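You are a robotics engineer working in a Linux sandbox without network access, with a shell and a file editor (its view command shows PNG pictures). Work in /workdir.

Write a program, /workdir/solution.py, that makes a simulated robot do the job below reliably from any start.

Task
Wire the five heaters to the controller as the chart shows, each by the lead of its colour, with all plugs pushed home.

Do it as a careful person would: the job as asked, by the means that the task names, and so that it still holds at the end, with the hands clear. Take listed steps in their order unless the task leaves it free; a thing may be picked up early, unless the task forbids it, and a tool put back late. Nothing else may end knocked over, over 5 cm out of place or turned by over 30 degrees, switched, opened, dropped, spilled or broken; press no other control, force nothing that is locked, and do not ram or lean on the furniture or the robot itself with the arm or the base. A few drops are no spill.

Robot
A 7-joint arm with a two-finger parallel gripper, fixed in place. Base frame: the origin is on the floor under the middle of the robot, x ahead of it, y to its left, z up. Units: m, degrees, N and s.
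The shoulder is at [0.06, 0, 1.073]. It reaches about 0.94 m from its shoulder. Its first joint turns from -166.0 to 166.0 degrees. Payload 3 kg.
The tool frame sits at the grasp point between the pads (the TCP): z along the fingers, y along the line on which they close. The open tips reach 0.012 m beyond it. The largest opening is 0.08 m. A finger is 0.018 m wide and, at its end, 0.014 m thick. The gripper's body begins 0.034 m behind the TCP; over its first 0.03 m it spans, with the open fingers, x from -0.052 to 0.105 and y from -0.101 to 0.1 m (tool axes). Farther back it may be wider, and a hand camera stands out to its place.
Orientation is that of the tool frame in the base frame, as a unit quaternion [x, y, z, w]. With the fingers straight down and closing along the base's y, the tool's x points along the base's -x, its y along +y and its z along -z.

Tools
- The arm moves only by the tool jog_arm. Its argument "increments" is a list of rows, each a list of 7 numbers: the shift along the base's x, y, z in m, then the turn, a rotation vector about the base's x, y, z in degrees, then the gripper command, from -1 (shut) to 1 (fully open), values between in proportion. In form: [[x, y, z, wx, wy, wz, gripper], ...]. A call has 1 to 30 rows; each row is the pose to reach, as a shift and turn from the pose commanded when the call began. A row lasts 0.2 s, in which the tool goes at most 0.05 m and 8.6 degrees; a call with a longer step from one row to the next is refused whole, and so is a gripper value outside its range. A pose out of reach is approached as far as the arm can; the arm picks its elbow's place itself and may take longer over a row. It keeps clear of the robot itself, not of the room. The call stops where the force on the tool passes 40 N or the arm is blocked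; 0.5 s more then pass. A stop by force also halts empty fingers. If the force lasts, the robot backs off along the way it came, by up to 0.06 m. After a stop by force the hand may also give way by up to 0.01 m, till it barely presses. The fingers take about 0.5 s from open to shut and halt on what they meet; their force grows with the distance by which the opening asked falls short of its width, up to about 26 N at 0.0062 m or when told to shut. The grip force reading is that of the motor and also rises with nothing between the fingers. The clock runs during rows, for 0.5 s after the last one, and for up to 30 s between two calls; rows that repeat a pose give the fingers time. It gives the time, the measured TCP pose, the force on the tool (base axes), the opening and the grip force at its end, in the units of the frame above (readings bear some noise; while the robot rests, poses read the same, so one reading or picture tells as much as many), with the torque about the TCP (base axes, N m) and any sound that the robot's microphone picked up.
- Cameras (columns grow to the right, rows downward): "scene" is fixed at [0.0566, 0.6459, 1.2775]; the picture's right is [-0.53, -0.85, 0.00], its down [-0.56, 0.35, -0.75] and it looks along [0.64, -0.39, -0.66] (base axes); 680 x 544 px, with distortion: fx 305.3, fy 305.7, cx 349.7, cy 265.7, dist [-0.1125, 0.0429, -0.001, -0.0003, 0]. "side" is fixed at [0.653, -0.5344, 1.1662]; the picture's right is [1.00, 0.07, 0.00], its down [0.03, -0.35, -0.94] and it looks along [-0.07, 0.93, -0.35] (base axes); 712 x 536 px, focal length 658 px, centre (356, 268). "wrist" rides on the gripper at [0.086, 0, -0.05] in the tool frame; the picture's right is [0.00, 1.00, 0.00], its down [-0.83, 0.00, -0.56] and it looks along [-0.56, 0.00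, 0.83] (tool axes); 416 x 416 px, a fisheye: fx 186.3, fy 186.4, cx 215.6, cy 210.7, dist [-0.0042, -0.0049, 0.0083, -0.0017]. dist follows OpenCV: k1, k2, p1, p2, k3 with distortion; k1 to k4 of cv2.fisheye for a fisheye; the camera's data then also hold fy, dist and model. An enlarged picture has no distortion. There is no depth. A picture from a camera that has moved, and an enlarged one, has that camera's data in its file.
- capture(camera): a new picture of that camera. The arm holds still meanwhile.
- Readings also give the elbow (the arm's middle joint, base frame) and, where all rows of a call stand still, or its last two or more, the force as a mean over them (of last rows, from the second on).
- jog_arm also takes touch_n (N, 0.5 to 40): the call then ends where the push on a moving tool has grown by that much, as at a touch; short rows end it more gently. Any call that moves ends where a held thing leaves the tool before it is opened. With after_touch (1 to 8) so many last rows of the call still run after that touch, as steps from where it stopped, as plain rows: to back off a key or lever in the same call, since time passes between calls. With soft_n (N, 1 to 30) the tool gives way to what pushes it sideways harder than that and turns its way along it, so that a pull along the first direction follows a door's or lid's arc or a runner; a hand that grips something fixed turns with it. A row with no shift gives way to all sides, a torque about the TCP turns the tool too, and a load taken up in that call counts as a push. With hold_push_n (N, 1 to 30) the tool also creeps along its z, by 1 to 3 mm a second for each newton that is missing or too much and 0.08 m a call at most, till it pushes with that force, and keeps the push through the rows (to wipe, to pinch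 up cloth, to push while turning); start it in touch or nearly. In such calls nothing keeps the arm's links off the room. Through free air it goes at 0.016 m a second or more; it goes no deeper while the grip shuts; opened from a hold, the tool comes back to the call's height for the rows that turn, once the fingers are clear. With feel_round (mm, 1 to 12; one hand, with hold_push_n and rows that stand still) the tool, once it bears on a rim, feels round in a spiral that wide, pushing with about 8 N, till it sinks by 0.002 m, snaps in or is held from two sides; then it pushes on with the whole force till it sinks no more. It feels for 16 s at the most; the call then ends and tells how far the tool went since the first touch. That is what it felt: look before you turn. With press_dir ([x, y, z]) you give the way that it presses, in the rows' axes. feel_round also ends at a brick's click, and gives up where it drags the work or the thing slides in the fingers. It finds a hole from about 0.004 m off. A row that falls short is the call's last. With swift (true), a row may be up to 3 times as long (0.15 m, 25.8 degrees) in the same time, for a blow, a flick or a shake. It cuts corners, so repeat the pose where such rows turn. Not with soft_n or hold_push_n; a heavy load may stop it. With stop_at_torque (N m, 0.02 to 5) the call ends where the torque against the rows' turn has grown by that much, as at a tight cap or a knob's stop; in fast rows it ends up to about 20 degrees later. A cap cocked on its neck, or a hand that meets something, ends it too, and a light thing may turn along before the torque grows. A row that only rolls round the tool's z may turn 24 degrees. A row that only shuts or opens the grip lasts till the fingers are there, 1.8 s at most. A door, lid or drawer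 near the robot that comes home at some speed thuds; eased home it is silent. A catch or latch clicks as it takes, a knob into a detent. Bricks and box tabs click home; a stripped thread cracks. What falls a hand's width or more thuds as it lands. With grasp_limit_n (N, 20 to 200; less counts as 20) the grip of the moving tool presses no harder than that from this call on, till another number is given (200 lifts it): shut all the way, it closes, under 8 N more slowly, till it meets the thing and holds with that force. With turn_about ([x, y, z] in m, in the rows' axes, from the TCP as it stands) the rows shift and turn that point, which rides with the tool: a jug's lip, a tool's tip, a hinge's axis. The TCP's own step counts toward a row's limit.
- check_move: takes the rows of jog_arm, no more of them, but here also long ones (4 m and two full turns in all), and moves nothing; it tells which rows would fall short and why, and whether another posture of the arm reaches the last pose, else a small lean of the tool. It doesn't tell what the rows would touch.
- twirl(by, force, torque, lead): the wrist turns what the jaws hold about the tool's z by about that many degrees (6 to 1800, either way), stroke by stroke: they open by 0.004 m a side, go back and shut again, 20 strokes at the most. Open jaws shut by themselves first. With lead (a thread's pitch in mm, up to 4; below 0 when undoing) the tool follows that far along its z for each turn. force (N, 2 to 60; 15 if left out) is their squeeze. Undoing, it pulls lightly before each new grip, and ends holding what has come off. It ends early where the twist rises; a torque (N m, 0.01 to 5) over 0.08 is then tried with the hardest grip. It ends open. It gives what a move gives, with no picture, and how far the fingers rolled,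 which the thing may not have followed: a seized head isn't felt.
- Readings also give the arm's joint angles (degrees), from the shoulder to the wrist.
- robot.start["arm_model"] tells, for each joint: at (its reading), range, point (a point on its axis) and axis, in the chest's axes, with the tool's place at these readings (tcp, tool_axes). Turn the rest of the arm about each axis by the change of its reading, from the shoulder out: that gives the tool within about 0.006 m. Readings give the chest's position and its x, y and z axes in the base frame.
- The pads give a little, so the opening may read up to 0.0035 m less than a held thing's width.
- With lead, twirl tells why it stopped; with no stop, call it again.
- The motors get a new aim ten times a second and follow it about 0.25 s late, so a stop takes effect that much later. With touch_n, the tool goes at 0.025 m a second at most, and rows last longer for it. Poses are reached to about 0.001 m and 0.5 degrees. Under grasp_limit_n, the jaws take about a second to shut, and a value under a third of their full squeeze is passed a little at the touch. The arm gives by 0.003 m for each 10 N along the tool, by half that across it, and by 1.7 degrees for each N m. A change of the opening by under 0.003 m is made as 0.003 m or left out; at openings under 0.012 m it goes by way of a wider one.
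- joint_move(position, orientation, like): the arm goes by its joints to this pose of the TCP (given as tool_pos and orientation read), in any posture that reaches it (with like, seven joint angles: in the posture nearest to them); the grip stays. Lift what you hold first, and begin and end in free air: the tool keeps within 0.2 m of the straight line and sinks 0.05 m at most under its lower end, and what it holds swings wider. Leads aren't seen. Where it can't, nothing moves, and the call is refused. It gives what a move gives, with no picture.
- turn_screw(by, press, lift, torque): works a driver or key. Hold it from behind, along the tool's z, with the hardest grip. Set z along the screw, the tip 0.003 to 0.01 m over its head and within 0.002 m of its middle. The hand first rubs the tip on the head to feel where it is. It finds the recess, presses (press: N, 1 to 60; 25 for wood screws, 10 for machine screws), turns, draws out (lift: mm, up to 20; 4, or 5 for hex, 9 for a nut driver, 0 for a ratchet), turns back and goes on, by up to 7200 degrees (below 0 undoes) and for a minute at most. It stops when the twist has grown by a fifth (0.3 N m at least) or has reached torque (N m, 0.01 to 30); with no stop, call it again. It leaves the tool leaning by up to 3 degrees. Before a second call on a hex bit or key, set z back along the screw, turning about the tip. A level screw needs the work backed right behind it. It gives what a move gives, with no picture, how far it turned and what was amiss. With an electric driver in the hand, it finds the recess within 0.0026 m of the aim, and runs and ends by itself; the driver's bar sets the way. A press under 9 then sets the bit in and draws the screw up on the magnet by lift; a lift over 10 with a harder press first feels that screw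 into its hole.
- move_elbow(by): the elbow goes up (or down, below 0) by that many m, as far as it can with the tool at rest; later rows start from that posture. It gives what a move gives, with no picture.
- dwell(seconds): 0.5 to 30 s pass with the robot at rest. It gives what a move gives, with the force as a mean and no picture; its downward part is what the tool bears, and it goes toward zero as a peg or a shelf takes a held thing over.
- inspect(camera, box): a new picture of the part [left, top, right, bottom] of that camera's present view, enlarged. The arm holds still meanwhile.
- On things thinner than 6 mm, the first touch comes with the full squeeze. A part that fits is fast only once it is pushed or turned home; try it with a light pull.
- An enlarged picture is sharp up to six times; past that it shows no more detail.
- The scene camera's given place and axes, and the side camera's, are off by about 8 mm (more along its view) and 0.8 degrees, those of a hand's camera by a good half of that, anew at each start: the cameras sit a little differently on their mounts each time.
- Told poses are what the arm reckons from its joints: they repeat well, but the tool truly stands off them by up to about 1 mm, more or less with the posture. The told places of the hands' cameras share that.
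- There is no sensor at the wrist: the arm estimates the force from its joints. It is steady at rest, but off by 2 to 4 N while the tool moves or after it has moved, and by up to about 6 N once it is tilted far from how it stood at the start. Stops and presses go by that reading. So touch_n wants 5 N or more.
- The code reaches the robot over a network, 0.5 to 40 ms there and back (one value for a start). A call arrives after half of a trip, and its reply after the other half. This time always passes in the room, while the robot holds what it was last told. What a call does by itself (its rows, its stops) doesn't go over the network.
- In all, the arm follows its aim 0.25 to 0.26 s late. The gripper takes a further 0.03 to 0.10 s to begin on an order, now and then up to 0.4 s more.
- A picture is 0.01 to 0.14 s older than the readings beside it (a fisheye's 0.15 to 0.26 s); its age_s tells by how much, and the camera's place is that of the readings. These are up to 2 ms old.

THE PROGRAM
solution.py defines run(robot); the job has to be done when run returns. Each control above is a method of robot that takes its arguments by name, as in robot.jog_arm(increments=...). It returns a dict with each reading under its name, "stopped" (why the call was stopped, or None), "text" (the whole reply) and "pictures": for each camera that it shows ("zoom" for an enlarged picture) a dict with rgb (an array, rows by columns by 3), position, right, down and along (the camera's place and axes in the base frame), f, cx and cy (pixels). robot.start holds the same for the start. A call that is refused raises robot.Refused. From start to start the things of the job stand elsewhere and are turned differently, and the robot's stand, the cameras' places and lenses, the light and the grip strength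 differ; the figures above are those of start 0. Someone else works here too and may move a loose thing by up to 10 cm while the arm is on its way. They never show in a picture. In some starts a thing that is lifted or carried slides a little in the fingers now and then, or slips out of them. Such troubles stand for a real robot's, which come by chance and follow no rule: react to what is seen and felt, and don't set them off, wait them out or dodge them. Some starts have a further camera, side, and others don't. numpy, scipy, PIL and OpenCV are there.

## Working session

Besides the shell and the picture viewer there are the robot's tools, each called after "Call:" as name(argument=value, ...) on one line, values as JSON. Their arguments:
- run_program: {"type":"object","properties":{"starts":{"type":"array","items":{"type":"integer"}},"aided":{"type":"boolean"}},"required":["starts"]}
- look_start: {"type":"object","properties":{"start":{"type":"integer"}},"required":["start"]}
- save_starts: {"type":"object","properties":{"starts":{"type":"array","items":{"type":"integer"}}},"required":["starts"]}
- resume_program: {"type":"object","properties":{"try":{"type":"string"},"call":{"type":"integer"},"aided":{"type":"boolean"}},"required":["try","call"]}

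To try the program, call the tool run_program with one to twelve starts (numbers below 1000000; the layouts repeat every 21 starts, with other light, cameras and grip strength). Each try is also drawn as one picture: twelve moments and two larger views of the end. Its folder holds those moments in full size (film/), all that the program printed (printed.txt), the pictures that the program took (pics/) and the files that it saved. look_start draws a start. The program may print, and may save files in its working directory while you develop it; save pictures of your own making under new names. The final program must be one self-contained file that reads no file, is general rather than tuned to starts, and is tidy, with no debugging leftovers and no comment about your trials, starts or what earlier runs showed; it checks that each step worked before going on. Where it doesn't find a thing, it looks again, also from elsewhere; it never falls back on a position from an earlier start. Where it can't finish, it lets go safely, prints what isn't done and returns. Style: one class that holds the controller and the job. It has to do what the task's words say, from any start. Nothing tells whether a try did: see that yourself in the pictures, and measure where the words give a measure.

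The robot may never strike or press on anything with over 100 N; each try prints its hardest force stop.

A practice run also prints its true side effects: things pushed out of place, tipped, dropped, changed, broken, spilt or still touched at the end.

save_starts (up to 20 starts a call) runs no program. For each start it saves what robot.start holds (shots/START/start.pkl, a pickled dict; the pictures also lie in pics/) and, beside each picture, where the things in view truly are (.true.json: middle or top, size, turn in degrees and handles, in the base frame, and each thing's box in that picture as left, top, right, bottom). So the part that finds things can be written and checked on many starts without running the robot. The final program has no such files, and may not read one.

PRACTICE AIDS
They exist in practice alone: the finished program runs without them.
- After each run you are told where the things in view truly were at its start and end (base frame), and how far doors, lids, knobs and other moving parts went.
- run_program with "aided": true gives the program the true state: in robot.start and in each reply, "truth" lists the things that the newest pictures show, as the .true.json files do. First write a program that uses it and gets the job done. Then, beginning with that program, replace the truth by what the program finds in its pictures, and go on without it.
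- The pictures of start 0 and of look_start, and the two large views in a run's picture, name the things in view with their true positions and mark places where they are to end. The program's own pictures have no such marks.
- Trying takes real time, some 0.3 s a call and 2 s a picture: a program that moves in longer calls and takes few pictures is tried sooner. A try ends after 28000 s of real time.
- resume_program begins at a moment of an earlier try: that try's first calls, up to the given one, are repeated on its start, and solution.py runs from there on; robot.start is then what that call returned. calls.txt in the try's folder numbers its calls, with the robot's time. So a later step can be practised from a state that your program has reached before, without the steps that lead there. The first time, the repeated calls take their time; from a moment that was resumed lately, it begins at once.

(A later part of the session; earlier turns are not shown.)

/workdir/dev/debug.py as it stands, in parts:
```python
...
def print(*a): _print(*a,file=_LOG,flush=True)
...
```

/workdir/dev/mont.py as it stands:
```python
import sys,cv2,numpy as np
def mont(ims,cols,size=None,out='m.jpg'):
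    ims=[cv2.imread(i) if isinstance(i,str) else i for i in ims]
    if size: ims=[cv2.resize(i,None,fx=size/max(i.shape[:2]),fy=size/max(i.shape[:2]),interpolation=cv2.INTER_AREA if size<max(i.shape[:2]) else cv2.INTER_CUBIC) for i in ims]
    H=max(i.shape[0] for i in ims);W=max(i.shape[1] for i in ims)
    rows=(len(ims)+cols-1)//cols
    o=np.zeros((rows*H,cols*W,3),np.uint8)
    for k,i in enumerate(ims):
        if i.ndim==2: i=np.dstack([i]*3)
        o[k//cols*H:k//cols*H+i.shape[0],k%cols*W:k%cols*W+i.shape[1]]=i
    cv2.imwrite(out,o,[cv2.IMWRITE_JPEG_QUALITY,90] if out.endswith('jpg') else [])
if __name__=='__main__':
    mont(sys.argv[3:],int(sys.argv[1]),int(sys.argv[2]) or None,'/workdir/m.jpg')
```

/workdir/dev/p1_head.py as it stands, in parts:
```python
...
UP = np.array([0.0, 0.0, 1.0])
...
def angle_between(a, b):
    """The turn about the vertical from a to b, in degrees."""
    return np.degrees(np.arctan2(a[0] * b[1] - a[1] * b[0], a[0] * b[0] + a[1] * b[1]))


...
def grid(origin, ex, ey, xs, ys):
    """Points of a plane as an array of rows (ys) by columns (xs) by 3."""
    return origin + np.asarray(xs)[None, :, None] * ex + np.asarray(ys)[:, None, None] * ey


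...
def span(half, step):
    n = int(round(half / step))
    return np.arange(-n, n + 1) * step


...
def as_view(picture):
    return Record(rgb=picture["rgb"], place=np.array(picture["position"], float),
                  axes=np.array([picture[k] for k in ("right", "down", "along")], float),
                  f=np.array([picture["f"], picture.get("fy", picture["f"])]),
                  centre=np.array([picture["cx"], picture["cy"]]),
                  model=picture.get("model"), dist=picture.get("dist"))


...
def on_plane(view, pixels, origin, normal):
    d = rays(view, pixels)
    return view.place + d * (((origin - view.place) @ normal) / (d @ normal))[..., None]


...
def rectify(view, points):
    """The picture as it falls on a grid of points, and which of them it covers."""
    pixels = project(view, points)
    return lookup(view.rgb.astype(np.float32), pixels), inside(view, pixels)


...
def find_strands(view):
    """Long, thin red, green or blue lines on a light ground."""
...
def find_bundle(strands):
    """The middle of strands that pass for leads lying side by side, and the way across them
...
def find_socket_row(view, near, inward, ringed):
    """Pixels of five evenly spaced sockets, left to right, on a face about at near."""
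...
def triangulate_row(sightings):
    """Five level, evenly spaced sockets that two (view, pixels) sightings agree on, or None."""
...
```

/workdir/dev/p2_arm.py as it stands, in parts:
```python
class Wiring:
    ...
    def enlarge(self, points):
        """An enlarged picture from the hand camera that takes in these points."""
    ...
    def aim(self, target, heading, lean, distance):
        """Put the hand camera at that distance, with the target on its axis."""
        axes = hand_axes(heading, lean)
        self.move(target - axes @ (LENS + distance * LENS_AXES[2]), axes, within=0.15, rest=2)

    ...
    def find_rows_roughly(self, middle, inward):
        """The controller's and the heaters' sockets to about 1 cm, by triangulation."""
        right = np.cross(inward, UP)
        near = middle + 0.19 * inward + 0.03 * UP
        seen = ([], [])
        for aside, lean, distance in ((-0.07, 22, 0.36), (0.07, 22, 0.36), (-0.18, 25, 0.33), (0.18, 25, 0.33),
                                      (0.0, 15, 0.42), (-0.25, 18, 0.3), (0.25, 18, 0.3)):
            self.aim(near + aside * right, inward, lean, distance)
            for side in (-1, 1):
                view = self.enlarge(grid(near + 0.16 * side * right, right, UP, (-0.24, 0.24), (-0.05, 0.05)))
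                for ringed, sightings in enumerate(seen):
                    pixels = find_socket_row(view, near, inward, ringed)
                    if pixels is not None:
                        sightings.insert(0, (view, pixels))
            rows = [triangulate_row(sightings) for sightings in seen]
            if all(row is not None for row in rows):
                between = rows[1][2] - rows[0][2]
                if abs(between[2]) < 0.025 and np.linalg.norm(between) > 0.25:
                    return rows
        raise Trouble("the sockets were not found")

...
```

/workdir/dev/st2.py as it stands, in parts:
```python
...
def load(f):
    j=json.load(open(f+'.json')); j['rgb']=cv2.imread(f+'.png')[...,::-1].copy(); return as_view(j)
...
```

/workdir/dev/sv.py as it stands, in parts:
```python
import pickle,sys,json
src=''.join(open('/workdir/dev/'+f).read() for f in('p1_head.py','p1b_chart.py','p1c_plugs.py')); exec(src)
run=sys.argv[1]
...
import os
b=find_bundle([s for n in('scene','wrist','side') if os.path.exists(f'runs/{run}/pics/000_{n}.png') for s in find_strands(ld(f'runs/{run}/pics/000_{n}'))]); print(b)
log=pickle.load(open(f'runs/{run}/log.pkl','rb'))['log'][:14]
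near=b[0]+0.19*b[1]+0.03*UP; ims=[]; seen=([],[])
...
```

```bash
cd /workdir && cat > dev/sv2.py <<'EOF'
import pickle,sys,json
src=''.join(open('/workdir/dev/'+f).read() for f in('p1_head.py','p1b_chart.py','p1c_plugs.py')); exec(src)
run=sys.argv[1]
def ld(f):
    j=json.load(open(f+'.json')); j['rgb']=cv2.imread(f+'.png')[...,::-1].copy(); return as_view(j)
import os
b=find_bundle([s for n in('scene','wrist','side') if os.path.exists(f'runs/{run}/pics/000_{n}.png') for s in find_strands(ld(f'runs/{run}/pics/000_{n}'))]); print(b)
log=pickle.load(open(f'runs/{run}/log.pkl','rb'))['log'][:14]
near=b[0]+0.19*b[1]+0.03*UP; ims=[]; inward=b[1]
for e in log[:6]:
    p=dict(e['pic']); p['rgb']=cv2.imdecode(p['rgb'],1); view=as_view(p)
    print(view.place, view.rgb.shape, view.f)
    step, right = 0.0008, np.cross(inward, UP)
    points = grid(near, right, UP, span(0.45, step), span(0.13, step))
    image, seen = rectify(view, points)
    ims.append((image*seen[...,None])[::-1,:,::-1].astype(np.uint8))
cv2.imwrite('m.jpg',np.vstack(ims)[:, 100:-100])
EOF
python dev/sv2.py 027_start61; ls runs/027_start61; head -30 runs/027_start61/calls.txt; cat shots/19/pics/000_scene.true.json | head -60
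```

```text
(array([0.47492383, 0.39104753, 0.73      ]), array([0.67923837, 0.73391773, 0.        ]))
[0.3499 0.3578 0.9596] (416, 416, 3) [217.1 217.1]
[0.3498 0.3578 0.9596] (416, 416, 3) [237.6 237.6]
[0.4521 0.2635 0.9606] (416, 416, 3) [238. 238.]
[0.4519 0.2635 0.9606] (416, 416, 3) [219.4 219.4]
[0.2797 0.4448 0.9287] (416, 416, 3) [201.1 201.1]
[0.2798 0.4447 0.9288] (416, 416, 3) [97. 97.]
calls.txt
film
film.png
log.pkl
log.txt
pics
printed.txt
solution.py
1 3.5 s jog_arm
2 3.5 s inspect
3 3.7 s inspect
4 5.6 s jog_arm
5 5.6 s inspect
6 5.9 s inspect
7 8.7 s jog_arm
8 8.7 s inspect
9 9.1 s inspect
10 12.5 s jog_arm
11 12.5 s inspect
12 12.8 s inspect
13 15.3 s jog_arm
14 15.3 s inspect
15 15.5 s inspect
16 18.2 s jog_arm
17 18.3 s inspect
18 18.6 s inspect
19 22.8 s jog_arm
20 22.8 s inspect
21 23.0 s inspect
22 26.1 s jog_arm
23 28.2 s jog_arm
24 30.3 s jog_arm
25 30.3 s capture
26 33.2 s jog_arm
27 33.2 s inspect
28 33.4 s inspect
29 35.4 s jog_arm
30 35.4 s inspect
{"time_s": 0.0, "things": [{"name": "red lead", "centre": [0.468, 0.388, 0.733], "corners": [[0.265, 0.551, 0.737], [0.672, 0.226, 0.737], [0.672, 0.226, 0.737], [0.265, 0.551, 0.737]], "top_z": 0.737, "box": [384, 304, 507, 353]}, {"name": "red plug", "centre": [0.239, 0.572, 0.737], "size": [0.015, 0.015, 0.072], "yaw": -129.0, "tilt": 90, "foot_top_z": [0.729, 0.746], "box": [371, 301, 385, 307]}, {"name": "red plug", "centre": [0.697, 0.203, 0.737], "size": [0.015, 0.015, 0.072], "yaw": 49.0, "tilt": 90, "foot_top_z": [0.729, 0.746], "box": [505, 349, 529, 360]}, {"name": "yellow lead", "centre": [0.542, 0.269, 0.733], "corners": [[0.358, 0.452, 0.737], [0.726, 0.085, 0.737], [0.726, 0.085, 0.737], [0.358, 0.452, 0.737]], "top_z": 0.737, "box": [407, 314, 546, 382]}, {"name": "yellow plug",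 "centre": [0.334, 0.476, 0.737], "size": [0.015, 0.015, 0.072], "yaw": -137.0, "tilt": 90, "foot_top_z": [0.73, 0.745], "box": [394, 310, 408, 317]}, {"name": "yellow plug", "centre": [0.75, 0.061, 0.737], "size": [0.015, 0.015, 0.072], "yaw": -151.0, "tilt": 90, "foot_top_z": [0.73, 0.745], "box": [543, 375, 572, 391]}, {"name": "blue lead", "centre": [0.552, 0.157, 0.733], "corners": [[0.73, -0.033, 0.737], [0.73, -0.033, 0.737], [0.374, 0.346, 0.737], [0.374, 0.346, 0.737]], "top_z": 0.737, "box": [413, 326, 572, 413]}, {"name": "blue plug", "centre": [0.351, 0.371, 0.737], "size": [0.015, 0.015, 0.072], "yaw": 44.0, "tilt": 90, "foot_top_z": [0.73, 0.745], "box": [400, 322, 415, 331]}, {"name": "blue plug", "centre": [0.754, -0.058, 0.737], "size": [0.015, 0.015, 0.072], "yaw": 46.0, "tilt": 90, "foot_top_z": [0.73, 0.745], "box": [569, 406, 607, 427]}, {"name": "green lead", "centre": [0.568, 0.34, 0.733], "corners": [[0.366, 0.505, 0.737], [0.767, 0.173, 0.737], [0.767, 0.173, 0.737], [0.366, 0.505, 0.737]], "top_z": 0.737, "box": [408, 309, 544, 364]}, {"name": "green plug", "centre": [0.341, 0.528, 0.737], "size": [0.015, 0.015, 0.072], "yaw": 49.0, "tilt": 90, "foot_top_z": [0.729, 0.746], "box": [395, 305, 408, 312]}, {"name": "green plug", "centre": [0.791, 0.15, 0.737], "size": [0.015, 0.015, 0.072], "yaw": -134.0, "tilt": 90, "foot_top_z": [0.729, 0.746], "box": [542, 358, 568, 371]}, {"name": "black lead", "centre": [0.64, 0.287, 0.733], "corners": [[0.817, 0.098, 0.737], [0.817, 0.098, 0.737], [0.465, 0.479, 0.737], [0.465, 0.479, 0.737]], "top_z": 0.737, "box": [431, 312, 574, 381]}, {"name": "black plug", "centre": [0.442, 0.504, 0.737], "size": [0.015, 0.015, 0.072], "yaw": -138.0, "tilt": 90, "foot_top_z": [0.729, 0.746], "box": [419, 308, 433, 315]},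 {"name": "black plug", "centre": [0.841, 0.073, 0.737], "size": [0.015, 0.015, 0.072], "yaw": 44.0, "tilt": 90, "foot_top_z": [0.729, 0.746], "box": [571, 374, 602, 390]}]}
```

View /workdir/m.jpg

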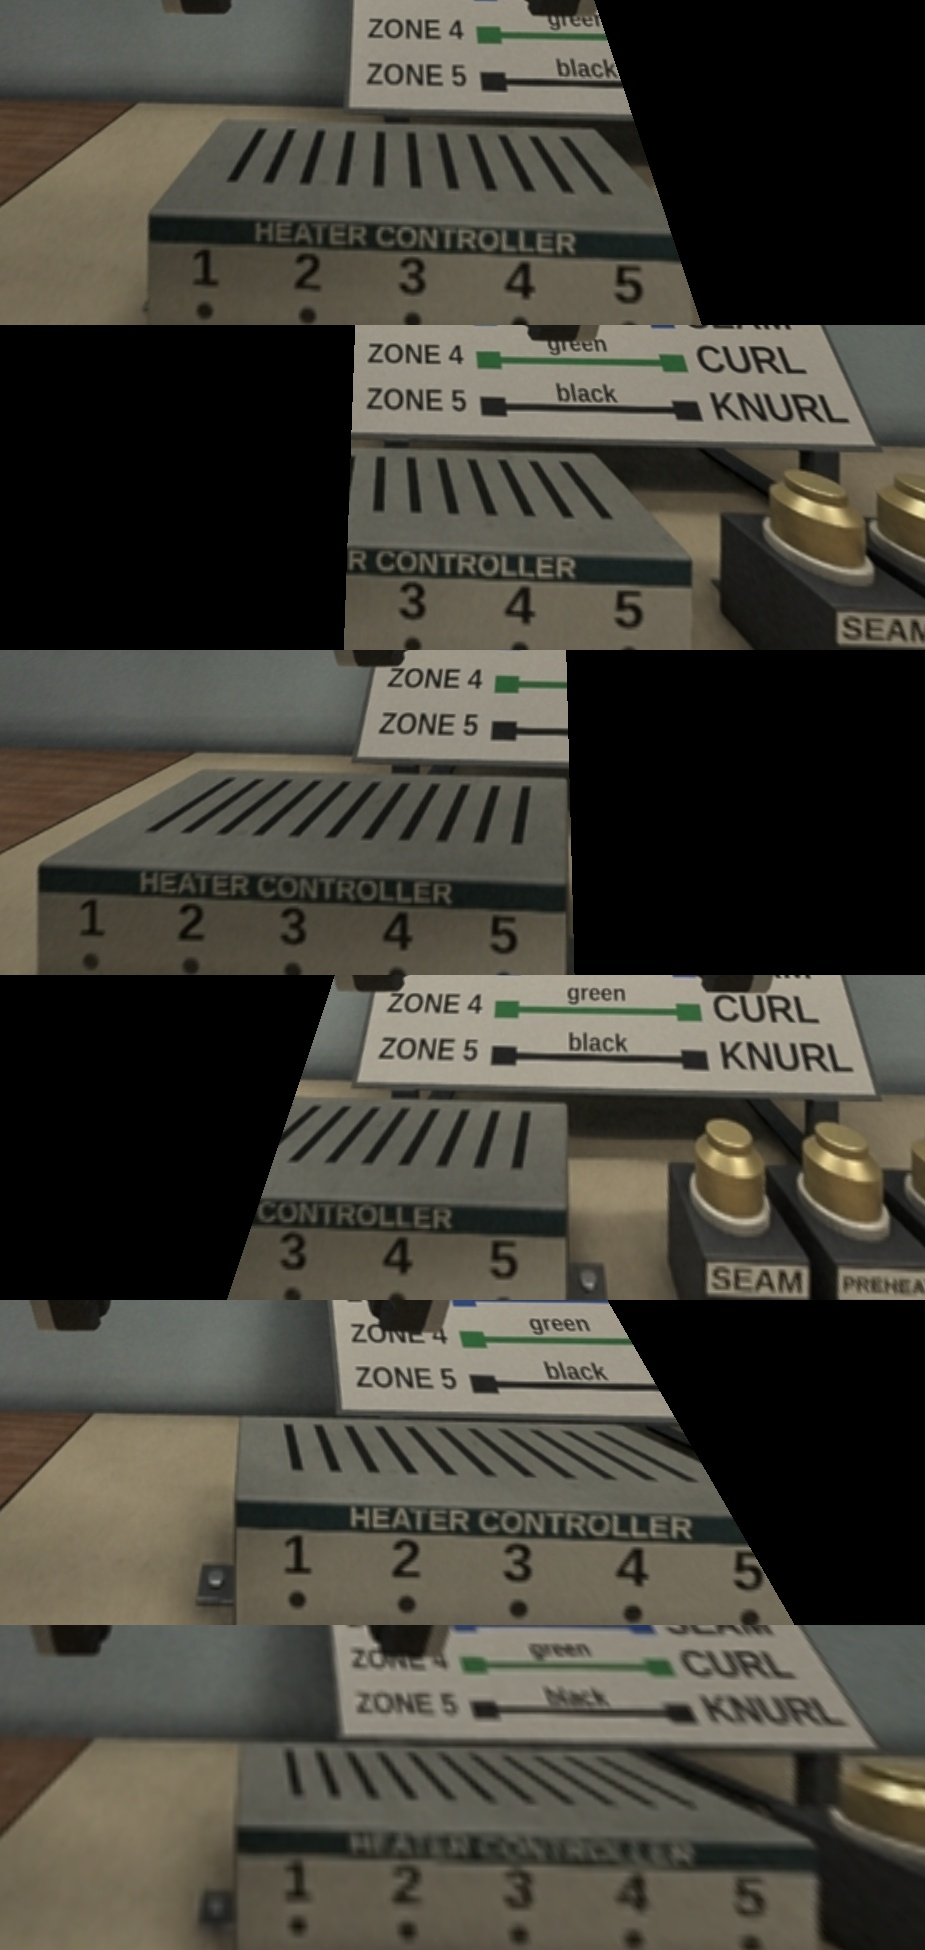

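```bash
cd /workdir && cat dev/debug.py && cat dev/build.sh dev/brief.sh && cat dev/exp_5.py && cat dev/maps.py
```

```text
import pickle, time, traceback
np.set_printoptions(precision=4, suppress=True, linewidth=200)
_print=print
_LOG=open('log.txt','w')
def print(*a): _print(*a,file=_LOG,flush=True)
class Spy:
    def __init__(s, robot):
        s.r=robot; s.start=robot.start; s.Refused=robot.Refused; s.n=0; s.log=[]; s.last=robot.start; s.tag=''; s.truth=None; s.verbose=True
    def __getattr__(s, name):
        def call(**kw):
            r=getattr(s.r,name)(**kw); s.n+=1
            if r.get('truth'): s.truth=r['truth']
            if 'tool_pos' in r: s.last=r
            for c,p in r.get('pictures',{}).items():
                p=dict(p); p['rgb']=cv2.imencode('.png',p['rgb'])[1]
                s.log.append(dict(n=s.n,tag=s.tag,pic=p,truth=r.get('truth'),box=kw.get('box'),**{k:s.last[k] for k in ('tool_pos','orientation','finger_gap','joint angles','clock')}))
            if name=='jog_arm' and s.verbose:
                o={k:v for k,v in kw.items() if k not in('increments','press_dir')}
                j=s.job; b=(lambda p:j.on_bench(p)) if j.origin is not None else (lambda p:p)
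                d=b(np.array(kw['increments'][-1][:3]))-b(np.zeros(3)); F=b(np.array(r['contact_force']))-b(np.zeros(3))
                print(f"   #{s.n} t{r['clock']} d{(d*1000).round(1).tolist()} w{np.round(kw['increments'][-1][3:6]).astype(int).tolist()} {o or ''} p{(b(np.array(r['tool_pos']))*1000).round(1).tolist()} F{F.round().astype(int).tolist()} g{r['finger_gap']} q{np.round(r['joint angles']).astype(int).tolist()}", [l[:150] for l in r['text'].split('\n')[12:] if not l.startswith(('chest','joints allow','truth','elbow'))] or '')
            return r
        return call
class Dev(Wiring):
    def __init__(s,spy):
        super().__init__(spy); spy.job=s; s.notes=[]; s.tiles=[]; s.maps=[]; s.events=[]; s.states={}
    def pl(s,p): return f"{p.colour}{getattr(p,'end',(0,''))[1]} {(s.on_bench(p.centre)*1000).round().astype(int).tolist()} {angle_between(s.inward,p.axis):.0f}"
    def tile(s,im,txt):
        cv2.putText(im,txt,(2,12),0,0.42,(255,0,255),1); s.tiles.append(im)
    def note(s,kind,*a):
        n=s.robot.n
        if kind in('close','held','home'):
            col,views,c,ax,sup=a[:5]
            extra=f"tool {((c-s.tcp)@s.axes*1000).round(1)} pitch {np.degrees(np.arctan2(-(ax@s.axes)[0],(ax@s.axes)[2])):.1f} yaw {np.degrees((ax@s.axes)[1]):.1f}" if kind=='held' else f"at {(s.on_bench(c)*1000).round(1)} yaw {angle_between(s.inward,ax):.1f} pitch {np.degrees(ax[2]):.1f}"
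            print(kind,n,col,extra,'sup',np.round(sup,2),'sleeve',sleeve_shows(views[0],c,ax),*[round(x*1000,1) for x in a[5:]])
            s.tile(draw_fit(views[0],col,c,ax,1.6,200),f"{n} {kind} {sup[0]:.2f}")
            s.notes.append((kind,n,col,c,ax,sup))
        elif kind=='socket':
            view,so,px,lean=a
            print(kind,n,None if px is None else ((s.on_bench(on_plane(view,px,so,s.inward))-s.on_bench(so))*1000).round(1),'lean',round(lean,1))
            im=cv2.convertScaleAbs(view.rgb[...,::-1].copy(),alpha=1.4)
            if px is not None: cv2.circle(im,tuple(np.round(px).astype(int)),4,(255,0,255),-1)
            s.tile(cv2.rotate(cv2.resize(im,(200,200),interpolation=cv2.INTER_AREA),cv2.ROTATE_180),f"{n} socket")
        elif kind=='shift':
            print(kind,n,s.pl(a[0]),a[1].kind,round(a[1].cost,2),'->',s.pl(a[2])); s.events.append(f"{n}:{a[1].kind[:1].upper()}-{a[0].colour[:3]}{a[0].end[1]}")
        elif kind=='grip': print(kind,n,s.pl(a[0]),'gap',a[1].gap,'cost',round(a[1].cost,2),'up',round((a[1].tcp-a[0].centre)[2]*1000,1))
        elif kind in('touch','felt'): print(kind,n,round(a[0]*1000,1),(s.on_bench(s.tcp)*1000).round(1))
        elif kind=='push': print(kind,n,round(a[0]*1000,1),a[1])
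        else: print(kind,n,*a)
    def look_over_bench(s):
        s.states[s.robot.n]=pickle.dumps({k:(vars(v) if k=='edges' and v else [vars(x) for x in v] if k=='attempts' else v) for k,v in vars(s).items() if k in('mount','origin','right','inward','rows','ground','edges','sockets','seated','attempts','tried','reach')})
        print('=== look from call',s.robot.n,'seated',len(s.seated)); v=s.robot.verbose
        super().look_over_bench()
        sc=s.scene; print('plugs',' | '.join(s.pl(p) for p in sc.plugs))
        st=np.array(sorted(sc.views)); near=np.abs(s.on_bench(sc.points[0])[:,:1]-st).argmin(1)
        im=np.concatenate([rectify(sc.views[x],sc.points[:,near==k])[0] for k,x in enumerate(st)],1)
        im=cv2.convertScaleAbs(im[...,::-1],alpha=190/s.ground.max())
        xy=lambda P:tuple(((s.on_bench(P)-s.on_bench(sc.points[0,0]))[:2]*1000).astype(int))
        for p in sc.plugs: cv2.line(im,xy(p.centre+.02*p.axis),xy(p.centre+.06*p.axis),(255,0,255),1)
        im=im[::-1].copy(); cv2.putText(im,str(s.robot.n),(4,24),0,0.9,(255,0,255),2); s.maps.append(im)
    def choose(s):
        k,a=super().choose(); print('choose',k.action,*k.end,k.kind,'cost',round(a.args[1].cost,2),'next',s.next_ends()); return k,a
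    def free_hand(s,*a):
        if not a: s.events.append(f"{s.robot.n}:{sys.exc_info()[1]}"[:45].replace('the ',''))
        super().free_hand(*a)
    def wire(s):
        try: super().wire()
        except Exception: _print(traceback.format_exc()[-400:]); raise
import sys
def sheet(ims,cols,name,k=1):
    if not ims: return
    H,W=ims[0].shape[:2]; o=np.zeros((-(-len(ims)//cols)*H,cols*W,3),np.uint8)
    for i,m in enumerate(ims): o[i//cols*H:i//cols*H+H,i%cols*W:i%cols*W+W]=m
    cv2.imwrite(name,cv2.resize(o,None,fx=k,fy=k,interpolation=cv2.INTER_AREA),[cv2.IMWRITE_JPEG_QUALITY,88])
def run(robot):
    spy=Spy(robot); t=time.time()
    if 'STATE' in globals():
        r=robot.dwell(seconds=0.5); r['pictures']=robot.capture(camera='wrist')['pictures']; spy.start=spy.last=r
    job=Dev(spy)
    try:
        if 'STATE' in globals():
            vars(job).update(pickle.loads(STATE)); job.edges=job.edges and Record(**job.edges); job.attempts=[Record(**x) for x in job.attempts if isinstance(x,dict)]; job.grip=r['finger_gap']/.04-1; job.survey=lambda:None
        job.run()
    except Exception: _print(traceback.format_exc()[-300:])
    _print('real',round(time.time()-t),'cpu',round(time.process_time()),'seated',len(job.seated),job.events)
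    sheet(job.tiles,8,'tiles.jpg'); sheet(job.maps,2,'maps.jpg',0.75)
    pickle.dump(dict(log=spy.log,states=job.states,notes=job.notes,state={k:v for k,v in vars(job).items() if k in('mount','origin','right','inward','rows','ground','sockets')}),open('log.pkl','wb'))
#!/bin/bash
# build.sh [run call]: development build, optionally carrying the state of an earlier try at a call
cd /workdir
cat dev/p1_head.py dev/p1b_chart.py dev/p1c_plugs.py dev/p2_arm.py dev/fitshow.py dev/debug.py > solution.py
if [ -n "$1" ]; then python -c "
import pickle
print('STATE=',repr(pickle.load(open('runs/$1/log.pkl','rb'))['states'][$2]))" >> solution.py; fi
python -m pyflakes solution.py 2>/dev/null | head; python -c "compile(open('solution.py').read(),'s','exec')"
#!/bin/bash
grep -v '^   #' /workdir/runs/$1/log.txt | grep -E '===|choose|Trying|shift|close' | sed -E -e 's/ next .*//' -e "s/[(),']//g" -e 's/choose |shift_plug |cost | sleeve True|Trying again: |the //g' -e 's/close [0-9]+ [a-z]+ at//' -e 's/shift [0-9]+ [a-z]+[01] .* -> [a-z]+[01]/->/' -e 's/ +/ /g' | cut -c1-90 | awk '/===/{printf "\n%s ", $5; next}{printf "| %s ", $0}' | grep -vE "${2:-^$}" | cut -c1-200

def _run(self):
    if FORCE: self.robot.start=dict(self.robot.start,pictures={})
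    self.survey(); _print('origin',self.origin,self.right,{k:round(self.on_bench(v)[0],3) for k,v in self.sockets.items()})
    self.look_over_bench(); self.look_over_bench()
FORCE=True
Dev.run=_run
import sys,cv2,re,numpy as np
from mont import mont
run=sys.argv[1]; calls=[int(x) for x in re.findall(r'=== look from call (\d+)',open(f'/workdir/runs/{run}/log.txt').read())]
im=cv2.imread(f'/workdir/runs/{run}/maps.jpg'); H=258; W=im.shape[1]//2
want=[min(range(len(calls)),key=lambda k:abs(calls[k]-int(c))) for c in sys.argv[2:]]
mont([im[int(k//2*H):int(k//2*H+H),k%2*W:k%2*W+W] for k in want],2,None,'/workdir/m.jpg'); print(calls)
```

```bash
cd /workdir && cat dev/p1b_chart.py dev/p1c_plugs.py
```

```text
# ---------------------------------------------------------------- reading the chart

def blobs(mask):
    """The connected parts of a mask as arrays of (column, row), the largest first."""
    count, labels = cv2.connectedComponents(mask.astype(np.uint8), connectivity=4)
    return sorted((np.argwhere(labels == k)[:, ::-1] for k in range(1, count)), key=len, reverse=True)


def light_parts(grey):
    return grey > cv2.threshold(np.clip(grey, 0, 255).astype(np.uint8), 0, 255, cv2.THRESH_OTSU)[0]


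def hull_mask(shape, pixels, shrink):
    mask = cv2.fillConvexPoly(np.zeros(shape, np.uint8), cv2.convexHull(pixels.astype(np.int32)), 1)
    return cv2.erode(mask, np.ones((2 * shrink + 1,) * 2, np.uint8), borderValue=0) > 0


def lettering(grey, last_sign=False):
    """The print on the light field of a picture, cut out with a narrow margin."""
    light = light_parts(grey)
    field = hull_mask(grey.shape, blobs(light)[0], 2)
    signs = blobs(field & ~light)
    signs = [s for s in signs if np.ptp(s[:, 1]) > 0.4 * np.ptp(signs[0][:, 1])]
    if not signs:
        raise Trouble("no print was found")
    ink = max(signs, key=lambda s: s[:, 0].max()) if last_sign else np.concatenate(signs)
    (left, top), (right, bottom) = np.maximum(ink.min(0) - 3, 0), ink.max(0) + 4
    return grey[top:bottom, left:right]


def likeness(word, label):
    """How well a cut-out word matches the print that fills a label."""
    room = np.array(label.shape[::-1])
    scores = []
    for stretch, fill in combinations(np.geomspace(0.8, 1.25, 7), np.geomspace(0.62, 1.0, 20)):
        size = np.array(word.shape[::-1]) * [stretch, 1]
        size = (size * fill / (size / room).max()).astype(int)
        pattern = cv2.GaussianBlur(cv2.resize(word, size.tolist(), interpolation=cv2.INTER_AREA), (0, 0), 1.0)
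        scores.append(cv2.matchTemplate(label, pattern, cv2.TM_CCOEFF_NORMED).max())
    return max(scores)


def pair_up(words, labels):
    """For each word of the chart, the index of the label that reads the same."""
    scores = np.array([[likeness(word, label) for label in labels] for word in words])
    orders = np.array(list(itertools.permutations(range(len(labels)))))
    fits = scores[np.arange(len(words)), orders]
    second, best = fits.sum(1).argsort()[-2:]
    if fits[best].min() < 0.6 or fits[best].sum() - fits[second].sum() < 0.12:
        raise Trouble("the chart and the labels could not be matched")
    return orders[best]


def chart_rows(view):
    """The chart's rows as (colour, zone lettering, heater lettering)."""
    image = cv2.resize(view.rgb[::-1, ::-1], None, fx=2, fy=2, interpolation=cv2.INTER_CUBIC).astype(np.float32)
    white = np.percentile(image.reshape(-1, 3), 93, axis=0)
    light = (image / white).min(2) > 0.62
    for board in blobs(light)[:4]:
        width = np.ptp(board[:, 0])
        bars = [b for b in blobs(hull_mask(light.shape, board, 4) & ~light)
                if 0.25 * width < np.ptp(b[:, 0]) < 0.6 * width and np.ptp(b[:, 1]) < 0.3 * np.ptp(b[:, 0])]
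        if len(bars) == len(COLOURS):
            break
    else:
        raise Trouble("the chart was not found")
    bars.sort(key=lambda b: b[:, 1].mean())
    ends = [[b[np.abs(b[:, 0] - edge) < 0.08 * np.ptp(b[:, 0])] for edge in (b[:, 0].min(), b[:, 0].max())]
            for b in bars]
    paints = [np.median(image[e[:, 1], e[:, 0]], axis=0) / white for e in map(np.concatenate, ends)]
    colours = linear_sum_assignment(-colour_shares(np.array(paints)))[1]
    regular = np.array([(x, 80 * k + 46) for k in range(len(bars)) for x in (300, 660)], np.float32)
    warp = cv2.findHomography(np.array([e.mean(0) for pair in ends for e in pair]), regular)[0]
    sheet = cv2.warpPerspective(image.mean(2), warp, (960, 80 * len(bars)), borderMode=cv2.BORDER_REPLICATE)
    return [(COLOURS[c], lettering(row[:, 140:278], True), lettering(row[:, 682:]))
            for c, row in zip(colours, np.split(sheet, len(bars)))]


def label_above(view, socket, right, numbered):
    step = 0.0004
    points = grid(socket, right, UP, span(0.011 if numbered else 0.023, step), 0.0212 - span(0.0106, step))
    return cv2.GaussianBlur(rectify(view, points)[0].mean(2), (0, 0), 0.7)


# ---------------------------------------------------------------- finding plugs

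def colour_shares(ratios, least=(0.6, 0.8, 0.4, 0.65)):
    """How far (0 to 1) each of COLOURS fits, for RGB values given as ratios to the bench top's."""
    logs = np.log(np.asarray(ratios, np.float32) + 0.04)
    bright = logs.mean(-1, keepdims=True)
    along = (logs - bright) @ unit(TINTS).T.astype(np.float32)
    across = np.sqrt(np.maximum(((logs - bright) ** 2).sum(-1, keepdims=True) - along ** 2, 0))
    hues = np.clip(2.2 * (along - 0.8 * across) / np.linalg.norm(TINTS, axis=1) - least, 0, 1)
    hues[..., 1:2] *= np.clip((bright + 1.0) / 0.4, 0, 1)
    dark = np.clip((2.5 * np.minimum(along[..., 3:], 0.15) - bright - 0.65) / 0.3, 0, 1)
    return np.concatenate([hues, dark * (1 - hues.max(-1, keepdims=True))], -1).astype(np.float32)


def by_colour(shares):
    return {colour: shares[..., k].copy() for k, colour in enumerate(COLOURS)}


def with_shares(view, ground):
    """The view with its colour maps, allowing for the hand's shade on the bench."""
    ratios = cv2.GaussianBlur(view.rgb.astype(np.float32), (0, 0), 0.6) / ground.astype(np.float32)
    light = ratios.min(2)
    ratios /= np.clip(np.percentile(light[light > 0.5 * np.percentile(light, 95)], 65), 0.5, 1)
    shares = colour_shares(ratios, least=0.3)   # a sheen pales the barrels
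    return changed(view, ratios=ratios, shares=by_colour(shares))


# A plug from above, in mm from the barrel's middle towards the pin: where, what, how much it counts.
PLUG_PATTERN = ((combinations(range(-14, 15, 4), (-6, -3, 0, 3, 6)), "own", 1.0),
                (combinations(range(-14, 15, 7), (-13, -11, 11, 13)), "own", -0.6),
                (combinations((20, 23), (-6, -3, 3, 6)), "own", -0.4),
                (combinations((-23, -21), (-8, -6, 6, 8)), "own", -0.3),
                (combinations(range(24, 42, 4), (-1, 1)), "own", -0.2),
                (combinations((-24, -22, -20), (-2, 0, 2)), "black", 0.25),
                (combinations((19, 21, 23), (-2, 0, 2)), "black", -0.15),
                (combinations(range(-40, -29, 3), (0,)), "own", 0.25))


def match_plug(own, black, spot):
    """The best fit of a plug near a spot of two maps with 1 mm pixels: (score, place, angle)."""
    angles = np.radians(np.arange(0, 360, 5))
    turns = np.array([[np.cos(angles), np.sin(angles)], [-np.sin(angles), np.cos(angles)]]).transpose(2, 0, 1)
    middles = spot + combinations(range(-10, 11, 2), (-1.5, 0, 1.5)) @ turns
    score = 0
    for points, kind, weight in PLUG_PATTERN:
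        pixels = middles[:, :, None] + (points @ turns)[:, None]
        values = lookup(own if kind == "own" else black, pixels.reshape(len(angles), -1, 2))
        score = score + weight * values.reshape(pixels.shape[:3]).mean(2)
    k, m = np.unravel_index(score.argmax(), score.shape)
    return score[k, m], middles[k, m], angles[k]


def find_plugs(points, maps, colour):
    """Plugs of a colour, the clearest first, in colour maps that lie on a grid with 1 mm steps."""
    ex, ey = unit(points[0, 1] - points[0, 0]), unit(points[1, 0] - points[0, 0])
    spots = peaks(cv2.GaussianBlur(maps[colour], (0, 0), 5), 0.45, 6)[:12]
    found = []
    for score, (x, y), angle in sorted((match_plug(maps[colour], maps["black"], s[:2]) for s in spots),
                                       key=lambda match: -match[0]):
        centre = points[0, 0] + 0.001 * (x * ex + y * ey)
        if score > 0.8 and all(np.linalg.norm(centre - plug.centre) > 0.02 for plug in found):
            found.append(Record(colour=colour, centre=centre, axis=np.cos(angle) * ex + np.sin(angle) * ey))
    return found


def cable_maps(points, ratios, plugs):
    """Colour maps of the cables alone: without the plugs, and without shadows taken for black."""
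    shares = colour_shares(ratios, least=(0.35, 0.5, 0.25, 0.4))
    shares[..., -1] *= cv2.dilate(shares[..., :-1].max(2), np.ones((7, 7), np.uint8)) < 0.4
    for plug in plugs:
        x, y, _ = ((points - plug.centre) @ frame_about(plug.axis).T).transpose(2, 0, 1)
        hidden = (np.abs(y) < BARREL_R + 0.004) & (x > -BARREL_L / 2 - SLEEVE_L - 0.004) & (x < BARREL_L / 2 + PIN_L + 0.004)
        shares[hidden, COLOURS.index(plug.colour)] = shares[hidden, -1] = 0
    _, labels, boxes, _ = cv2.connectedComponentsWithStats((shares[..., -1] > 0.15).astype(np.uint8))
    shares[..., -1] *= (np.hypot(boxes[:, 2], boxes[:, 3]) > 45)[labels]
    return shares


def find_cable(points, share):
    """Places along a cable in a colour map, each with the way that it runs there."""
    ridge = cv2.GaussianBlur(share, (0, 0), 1.5)
    found = []
    for y, x in sorted(np.argwhere(ridge > 0.4), key=lambda p: -ridge[p[0], p[1]]):
        if ridge[y, x] > 0:
            window = np.s_[max(y - 9, 0):y + 10, max(x - 9, 0):x + 10]
            near = points[window][share[window] > 0.4]
            ridge[window] = 0
            if len(near) > 30:
                _, spread, ways = np.linalg.svd(near - near.mean(0), full_matrices=False)
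                if spread[0] > 2 * spread[1]:
                    found.append((near.mean(0), ways[0]))
    return found


def frame_about(axis):
    """Rows: the axis, the level direction to its left, and the one above it."""
    left = unit(np.cross(UP, axis))
    return np.array([axis, left, np.cross(axis, left)])


def outline(view, centre, axis):
    """Points all along a barrel's outline (in its own frame), their pixels and outward normals."""
    turn = np.linspace(0, 2 * np.pi, 48, endpoint=False)
    half, radius = BARREL_L / 2 - 0.0001, BARREL_R - 0.0001     # as they show in pictures
    rims = np.array([(x, radius * np.cos(a), radius * np.sin(a)) for x in (-half, half) for a in turn])
    pixels = project(view, centre + rims @ frame_about(axis))
    hull = cv2.convexHull(pixels.astype(np.float32), returnPoints=False).ravel()
    hull = np.append(hull, hull[0])
    steps = np.diff(pixels[hull], axis=0)
    way = np.append(0, np.cumsum(np.linalg.norm(steps, axis=1)))
    at = np.linspace(0, way[-1], 90, endpoint=False)
    points, spots = (np.column_stack([np.interp(at, way, c) for c in table[hull].T]) for table in (rims, pixels))
    normals = unit(steps[np.searchsorted(way, at, "right") - 1])[:, ::-1] * [1, -1]
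    return points, spots, normals * np.sign(((spots - spots.mean(0)) * normals).sum(1))[:, None]


def find_edges(view, colour, spots, normals, reach, width):
    """Along each normal, the offset in pixels at which that colour ends, and how clear an edge it is."""
    step = width / 2
    offsets = span(reach + 3 * step, step)
    pixels = spots[:, None] + offsets[None, :, None] * normals[:, None]
    share, ratios = lookup(view.shares[colour], pixels), np.sqrt(lookup(view.ratios, pixels))
    change = np.linalg.norm(ratios[:, 4:-2] - ratios[:, 2:-4], axis=2)
    strength = change * np.clip(share[:, :-6] - share[:, 6:], 0, 1)
    best = (strength * (1 - 0.4 * (offsets[3:-3] / reach) ** 2)).argmax(1)
    near = np.abs(np.arange(change.shape[1]) - best[:, None]) <= 2
    weights = near * change ** 3 + 1e-12
    return weights @ offsets[3:-3] / weights.sum(1), np.clip(strength.max(1) / 0.1 - 0.3, 0, 1)


def fit_barrel(views, colour, centre, axis, slack):
    """Fit a barrel's outline to the pictures. slack: how far it may be along, aside and above the
    guess (m) and turned to the side and up (radians). Gives centre, axis and each picture's support."""
    frame, slack = frame_about(axis), np.array(slack)

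    def pose(x):
        return centre + x[:3] @ frame, unit(np.append(1, x[3:]) @ frame)

    def misses(x, edges):
        middle, way = pose(x)
        return [((project(view, middle + points @ frame_about(way)) - found) * normals).sum(1) / width
                for view, points, found, normals, _, width in edges]

    def residuals(x, edges):
        return np.concatenate([m * e[4] for m, e in zip(misses(x, edges), edges)] + [x / slack])

    x = np.zeros(5)
    for reach in (0.006, 0.004, 0.0025, 0.0015, 0.001):
        edges = []
        for view in views:
            scale = view.f[0] / np.linalg.norm(centre - view.place)
            width = max(1.2, 0.0003 * scale)
            points, spots, normals = outline(view, *pose(x))
            offsets, clear = find_edges(view, colour, spots, normals, max(reach * scale, 2 * width), width)
            edges.append((view, points, spots + offsets[:, None] * normals, normals, clear * inside(view, spots), width))
        x = least_squares(residuals, x, args=(edges,), x_scale=slack, loss="cauchy", f_scale=reach / 0.0015).x
    return *pose(x), [np.mean(e[4] * (np.abs(m) < 1.5)) for m, e in zip(misses(x, edges), edges)]


def other_end(end):
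    return end[0], 1 - end[1]


def root_of(plug):
    """Where the cable leaves a plug."""
    return plug.centre - (BARREL_L / 2 + SLEEVE_L) * plug.axis


def sleeve_shows(view, centre, axis):
    """Whether the black sleeve is where it should be, so that the pin is at the other end."""
    points = centre + combinations((-0.024, -0.022, -0.02), (-0.0015, 0, 0.0015), (0.002,)) @ frame_about(axis)
    return lookup(view.shares["black"], project(view, points)[None]).mean() > 0.5


# ---------------------------------------------------------------- room for the hand

def hand_points(width, gap):
    """The underside of the hand (tool frame) while its fingers go from a gap to a width."""
    tips = np.linspace(width / 2 + 0.001, gap / 2 + 0.014, 5)
    return np.concatenate([combinations(span(0.009, 0.0045), [*tips, *-tips], [FINGER_REACH]),
                           combinations((-0.009, 0.009), (-gap / 2 - 0.021, gap / 2 + 0.021), [-0.006]),
                           combinations((-0.018, 0.018), span(0.102, 0.017), [-0.035]),
                           combinations((-0.031, 0.031), span(0.102, 0.034), [-0.062]),
                           combinations([-0.053], span(0.03, 0.03), [-0.045]),
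                           combinations((0.085, 0.1), span(0.018, 0.009), [-0.049])])


def top_of(plug, points):
    """How high a plug stands at each of the points, with a margin round it."""
    ahead = level(plug.axis)
    x, y = (points - plug.centre) @ ahead, (points - plug.centre) @ np.cross(UP, ahead)
    beyond = np.abs(x) - BARREL_L / 2 - 0.002
    radius = np.select([beyond < 0, (x > 0) & (beyond < PIN_L), beyond < SLEEVE_L], [BARREL_R, PIN_R, SLEEVE_R], -1)
    return np.where(np.abs(y) < radius + 0.002, plug.centre[2] + x * plug.axis[2] + radius, 0)
```

```bash
cd /workdir && cat > dev/bs.py <<'EOF'
import pickle,sys,json,glob,os
src=''.join(open('/workdir/dev/'+f).read() for f in('p1_head.py','p1b_chart.py','p1c_plugs.py')); exec(src)
def ld(f):
    j=json.load(open(f+'.json')); j['rgb']=cv2.imread(f+'.png')[...,::-1].copy(); return as_view(j)
done=set()
for d in sorted(glob.glob('runs/*_start*'))[::-1]:
    n=int(d.split('start')[1].split('_')[0]) if d.split('start')[1].isdigit() else None
    if n is None or n in done or not os.path.exists(d+'/log.pkl') or not os.path.exists(d+'/pics/000_scene.png'): continue
    st=pickle.load(open(d+'/log.pkl','rb')).get('state',{})
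    if st.get('origin') is None: continue
    done.add(n)
    b=find_bundle([s for c in('scene','wrist','side') if os.path.exists(f'{d}/pics/000_{c}.png') for s in find_strands(ld(f'{d}/pics/000_{c}'))])
    if b is None: print(n,n%21,None); continue
    print(n,n%21,'s %.3f t %.3f ang %.0f'%((b[0]-st['origin'])@st['right'],(b[0]-st['origin'])@st['inward'],angle_between(st['inward'],b[1])),'z %.4f'%st['origin'][2], 'bench heading %.0f'%angle_between([1,0,0],st['inward']))
EOF
python dev/bs.py | sort -k2 -n
```

```text
0 0 s 0.136 t -0.141 ang 1 z 0.7298 bench heading 45
21 0 s 0.135 t -0.142 ang 0 z 0.7295 bench heading 45
1 1 s 0.141 t -0.152 ang -0 z 0.7284 bench heading 45
2 2 s 0.271 t -0.181 ang -2 z 0.7291 bench heading 45
23 2 s 0.271 t -0.212 ang -1 z 0.7287 bench heading 45
3 3 s 0.113 t -0.182 ang 1 z 0.7300 bench heading 45
25 4 s 0.106 t -0.105 ang 3 z 0.7290 bench heading 45
4 4 s 0.196 t -0.169 ang 3 z 0.7298 bench heading 45
47 5 s 0.105 t -0.151 ang 1 z 0.7297 bench heading 45
5 5 s 0.153 t -0.133 ang 2 z 0.7291 bench heading 45
6 6 s 0.189 t -0.157 ang 1 z 0.7297 bench heading 45
7 7 s 0.109 t -0.163 ang 1 z 0.7299 bench heading 45
29 8 s 0.156 t -0.102 ang -4 z 0.7281 bench heading 45
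50 8 s 0.104 t -0.151 ang -4 z 0.7301 bench heading 45
51 9 s 0.117 t -0.185 ang 4 z 0.7293 bench heading 45
9 9 s 0.096 t -0.207 ang 2 z 0.7295 bench heading 45
31 10 s 0.116 t -0.171 ang 0 z 0.7293 bench heading 45
32 11 s 0.189 t -0.144 ang -0 z 0.7294 bench heading 45
33 12 s 0.131 t -0.174 ang 1 z 0.7305 bench heading 45
13 13 s 0.101 t -0.154 ang 0 z 0.7299 bench heading 45
55 13 s 0.190 t -0.180 ang 0 z 0.7293 bench heading 45
14 14 s 0.128 t -0.158 ang -0 z 0.7283 bench heading 45
56 14 s 0.133 t -0.157 ang 1 z 0.7294 bench heading 45
15 15 s 0.189 t -0.196 ang -4 z 0.7288 bench heading 45
57 15 s 0.163 t -0.172 ang -5 z 0.7297 bench heading 45
37 16 s 0.091 t -0.159 ang -6 z 0.7296 bench heading 45
38 17 s 0.149 t -0.181 ang -1 z 0.7294 bench heading 45
18 18 s 0.166 t -0.144 ang 0 z 0.7290 bench heading 45
60 18 s 0.156 t -0.163 ang -0 z 0.7295 bench heading 45
40 19 s 0.252 t -0.161 ang 1 z 0.7296 bench heading 45
```

```bash
cd /workdir && cp dev/p2_arm.py dev/p2_arm_v4.py && python - <<'EOF'
p='dev/p2_arm.py'; s=open(p).read()
old=s[s.index('        near = middle + 0.19 * inward + 0.03 * UP\n'):s.index('            rows = [triangulate_row(sightings)')]
new='''        faces = [middle + depth * inward + 0.03 * UP for depth in (0.16, 0.08, 0.24)]    # the likeliest first
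        seen = ([], [])
        for aside, lean, distance in ((-0.07, 22, 0.35), (0.07, 22, 0.35), (-0.18, 25, 0.33), (0.18, 25, 0.33),
                                      (0.0, 15, 0.42), (0.1, 22, 0.42), (-0.1, 22, 0.42),
                                      (-0.25, 18, 0.3), (0.25, 18, 0.3)):
            self.aim(faces[0] + aside * right, inward, lean, distance)
            for side in (-1, 1):
                view = self.enlarge(grid(faces[0] + 0.16 * side * right, right, UP, (-0.24, 0.24), (-0.05, 0.05)))
                for ringed, sightings in enumerate(seen):
                    found = (find_socket_row(view, face, inward, ringed) for face in faces)
                    pixels = next((pixels for pixels in found if pixels is not None), None)
                    if pixels is not None:
                        sightings.insert(0, (view, pixels))
                        socket = on_plane(view, pixels[2], faces[0], UP)
                        faces.sort(key=lambda face: abs((face - socket) @ inward))
'''
s=s.replace(old,new); open(p,'w').write(s)
EOF
dev/brief.sh 027_start55 | tail -40
```

```text
36 | plug_in blue 1 barrel 0.12 |  [ 484. -229.6 7.5] yaw -89.3 pitch 0.0 sup [0.86 0.96] 
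68 | plug_in red 1 barrel 0.12 |  [ 374. -190.3 7.5] yaw -90.0 pitch -0.0 sup [0.85 0.93] 
97 | black 0 lengthwise 0.96 |  [ 9.3 -36.3 9.5] yaw 91.8 pitch 1.1 sup [0.73 0.91] | -> [9 -135 7] 92 
117 | plug_in black 0 barrel 0.12 |  [ 8.5 -133.2 7.5] yaw 91.1 pitch -0.0 sup [0.72 0.88] 
145 | green 0 lengthwise 1.06 |  [-88.7 -55.7 7.5] yaw 94.2 pitch -0.0 sup [0.97 0.68] | -> [-89 -145 7] 94 
165 | plug_in green 0 barrel 0.12 |  [ -89.6 -145.1 7.5] yaw 95.7 pitch -0.0 sup [0.81 0.71] 
193 | plug_in blue 0 barrel 0.12 |  [-146.5 -236.5 7.5] yaw 88.8 pitch -0.0 sup [0.88 0.94] 
222 | yellow 1 lengthwise 1.65 |  [467.1 -11.4 7.5] yaw -93.9 pitch -0.0 sup [1. 0.96] | -> [467 -135 7] -94 
242 | plug_in yellow 1 barrel 0.12 |  [ 469.9 -132.7 7.5] yaw -93.7 pitch 0.0 sup [0.86 0.89] 
271 | yellow 0 lengthwise 0.75 |  [-92.5 -96.7 7.5] yaw 93.8 pitch -0.0 sup [1. 0.88] | -> [-92 -135 7] 94 
291 | plug_in yellow 0 barrel 0.12 |  [ -95.8 -135.9 7.5] yaw 102.7 pitch -0.0 sup [0.78 0.78] 
320 | plug_in black 1 barrel 0.12 |  [560.2 -44.7 7.5] yaw -93.1 pitch -0.0 sup [0.84 0.88] | there is no grip on black plug. 
335 | plug_in black 1 barrel 0.12 |  [561.1 -44.6 7.5] yaw -93.1 pitch 0.0 sup [0.84 0.88] | there is no grip on black plug. 
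350 | plug_in red 0 barrel 0.12 |  [-187.8 -191.9 7.5] yaw 89.3 pitch -0.0 sup [0.87 0.99] 
387 | black 1 barrel 0.12 |  [561. -44.3 7.5] yaw -93.2 pitch -0.0 sup [0.84 0.89] | there is no grip on black plug. 
402 | black 1 lengthwise 0.96 |  [558.3 -48.3 11.5] yaw -93.2 pitch -0.2 sup [0.8 0.88] | -> [558 -135 7] -93 
425 | plug_in black 1 barrel 0.12 |  [ 564.3 -129.1 7.5] yaw -108.2 pitch -0.0 sup [0.79 0.9 ] 
454 | green 1 cable 10.04 | -> [356 -95 7] -34 | fingers did not take hold. 
470 | green 1 cable 9.7 | -> [204 -105 7] -64 | fingers did not take hold. 
486 | green 1 cable 9.69 | -> [270 -65 7] -70 | lead was caught or lost on way. 
504 | green 1 cable 8.42 | -> [265 -65 7] -73 | lead was caught or lost on way. 
524 | green 1 cable 6.34 | -> [199 -105 7] -67 | fingers did not take hold. 
539 | green 1 cable 7.71 | -> [199 -105 7] -67 | lead was caught or lost on way. 
558 | green 1 cable 7.8 | -> [201 -105 7] -69 | lead was caught or lost on way. 
576 | green 1 lengthwise 2.02 |  [385.7 -41. 7.5] yaw -74.0 pitch 0.0 sup [0.83 0.64] | -> [386 -135 7] -74 | lead was caught or lost on way. 
600 | green 1 lengthwise 3.1 |  [383.6 -39.8 7.5] yaw -74.8 pitch 0.0 sup [0.89 0.52] | -> [384 -135 7] -75 | lead was caught or lost on way. 
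619 | green 1 lengthwise 2.43 |  [382. -44.7 7.5] yaw -79.8 pitch -0.0 sup [0.85 0.46] | -> [382 -135 7] -80 | lead was caught or lost on way. 
638 | green 1 lengthwise 2.25 |  [381.5 -47.1 7.5] yaw -81.3 pitch 0.0 sup [0.89 0.73] | -> [381 -135 7] -81 | lead was caught or lost on way. 
656 | green 1 cable 8.03 | -> [280 -75 7] -75 | lead was caught or lost on way. 
675 | green 1 cable 7.97 | -> [357 -95 7] -0 
694 | plug_in green 1 barrel 1.12 |  [ 304.9 -104.8 11.5] yaw 31.1 pitch 5.8 sup [0.81 0.63] 
```

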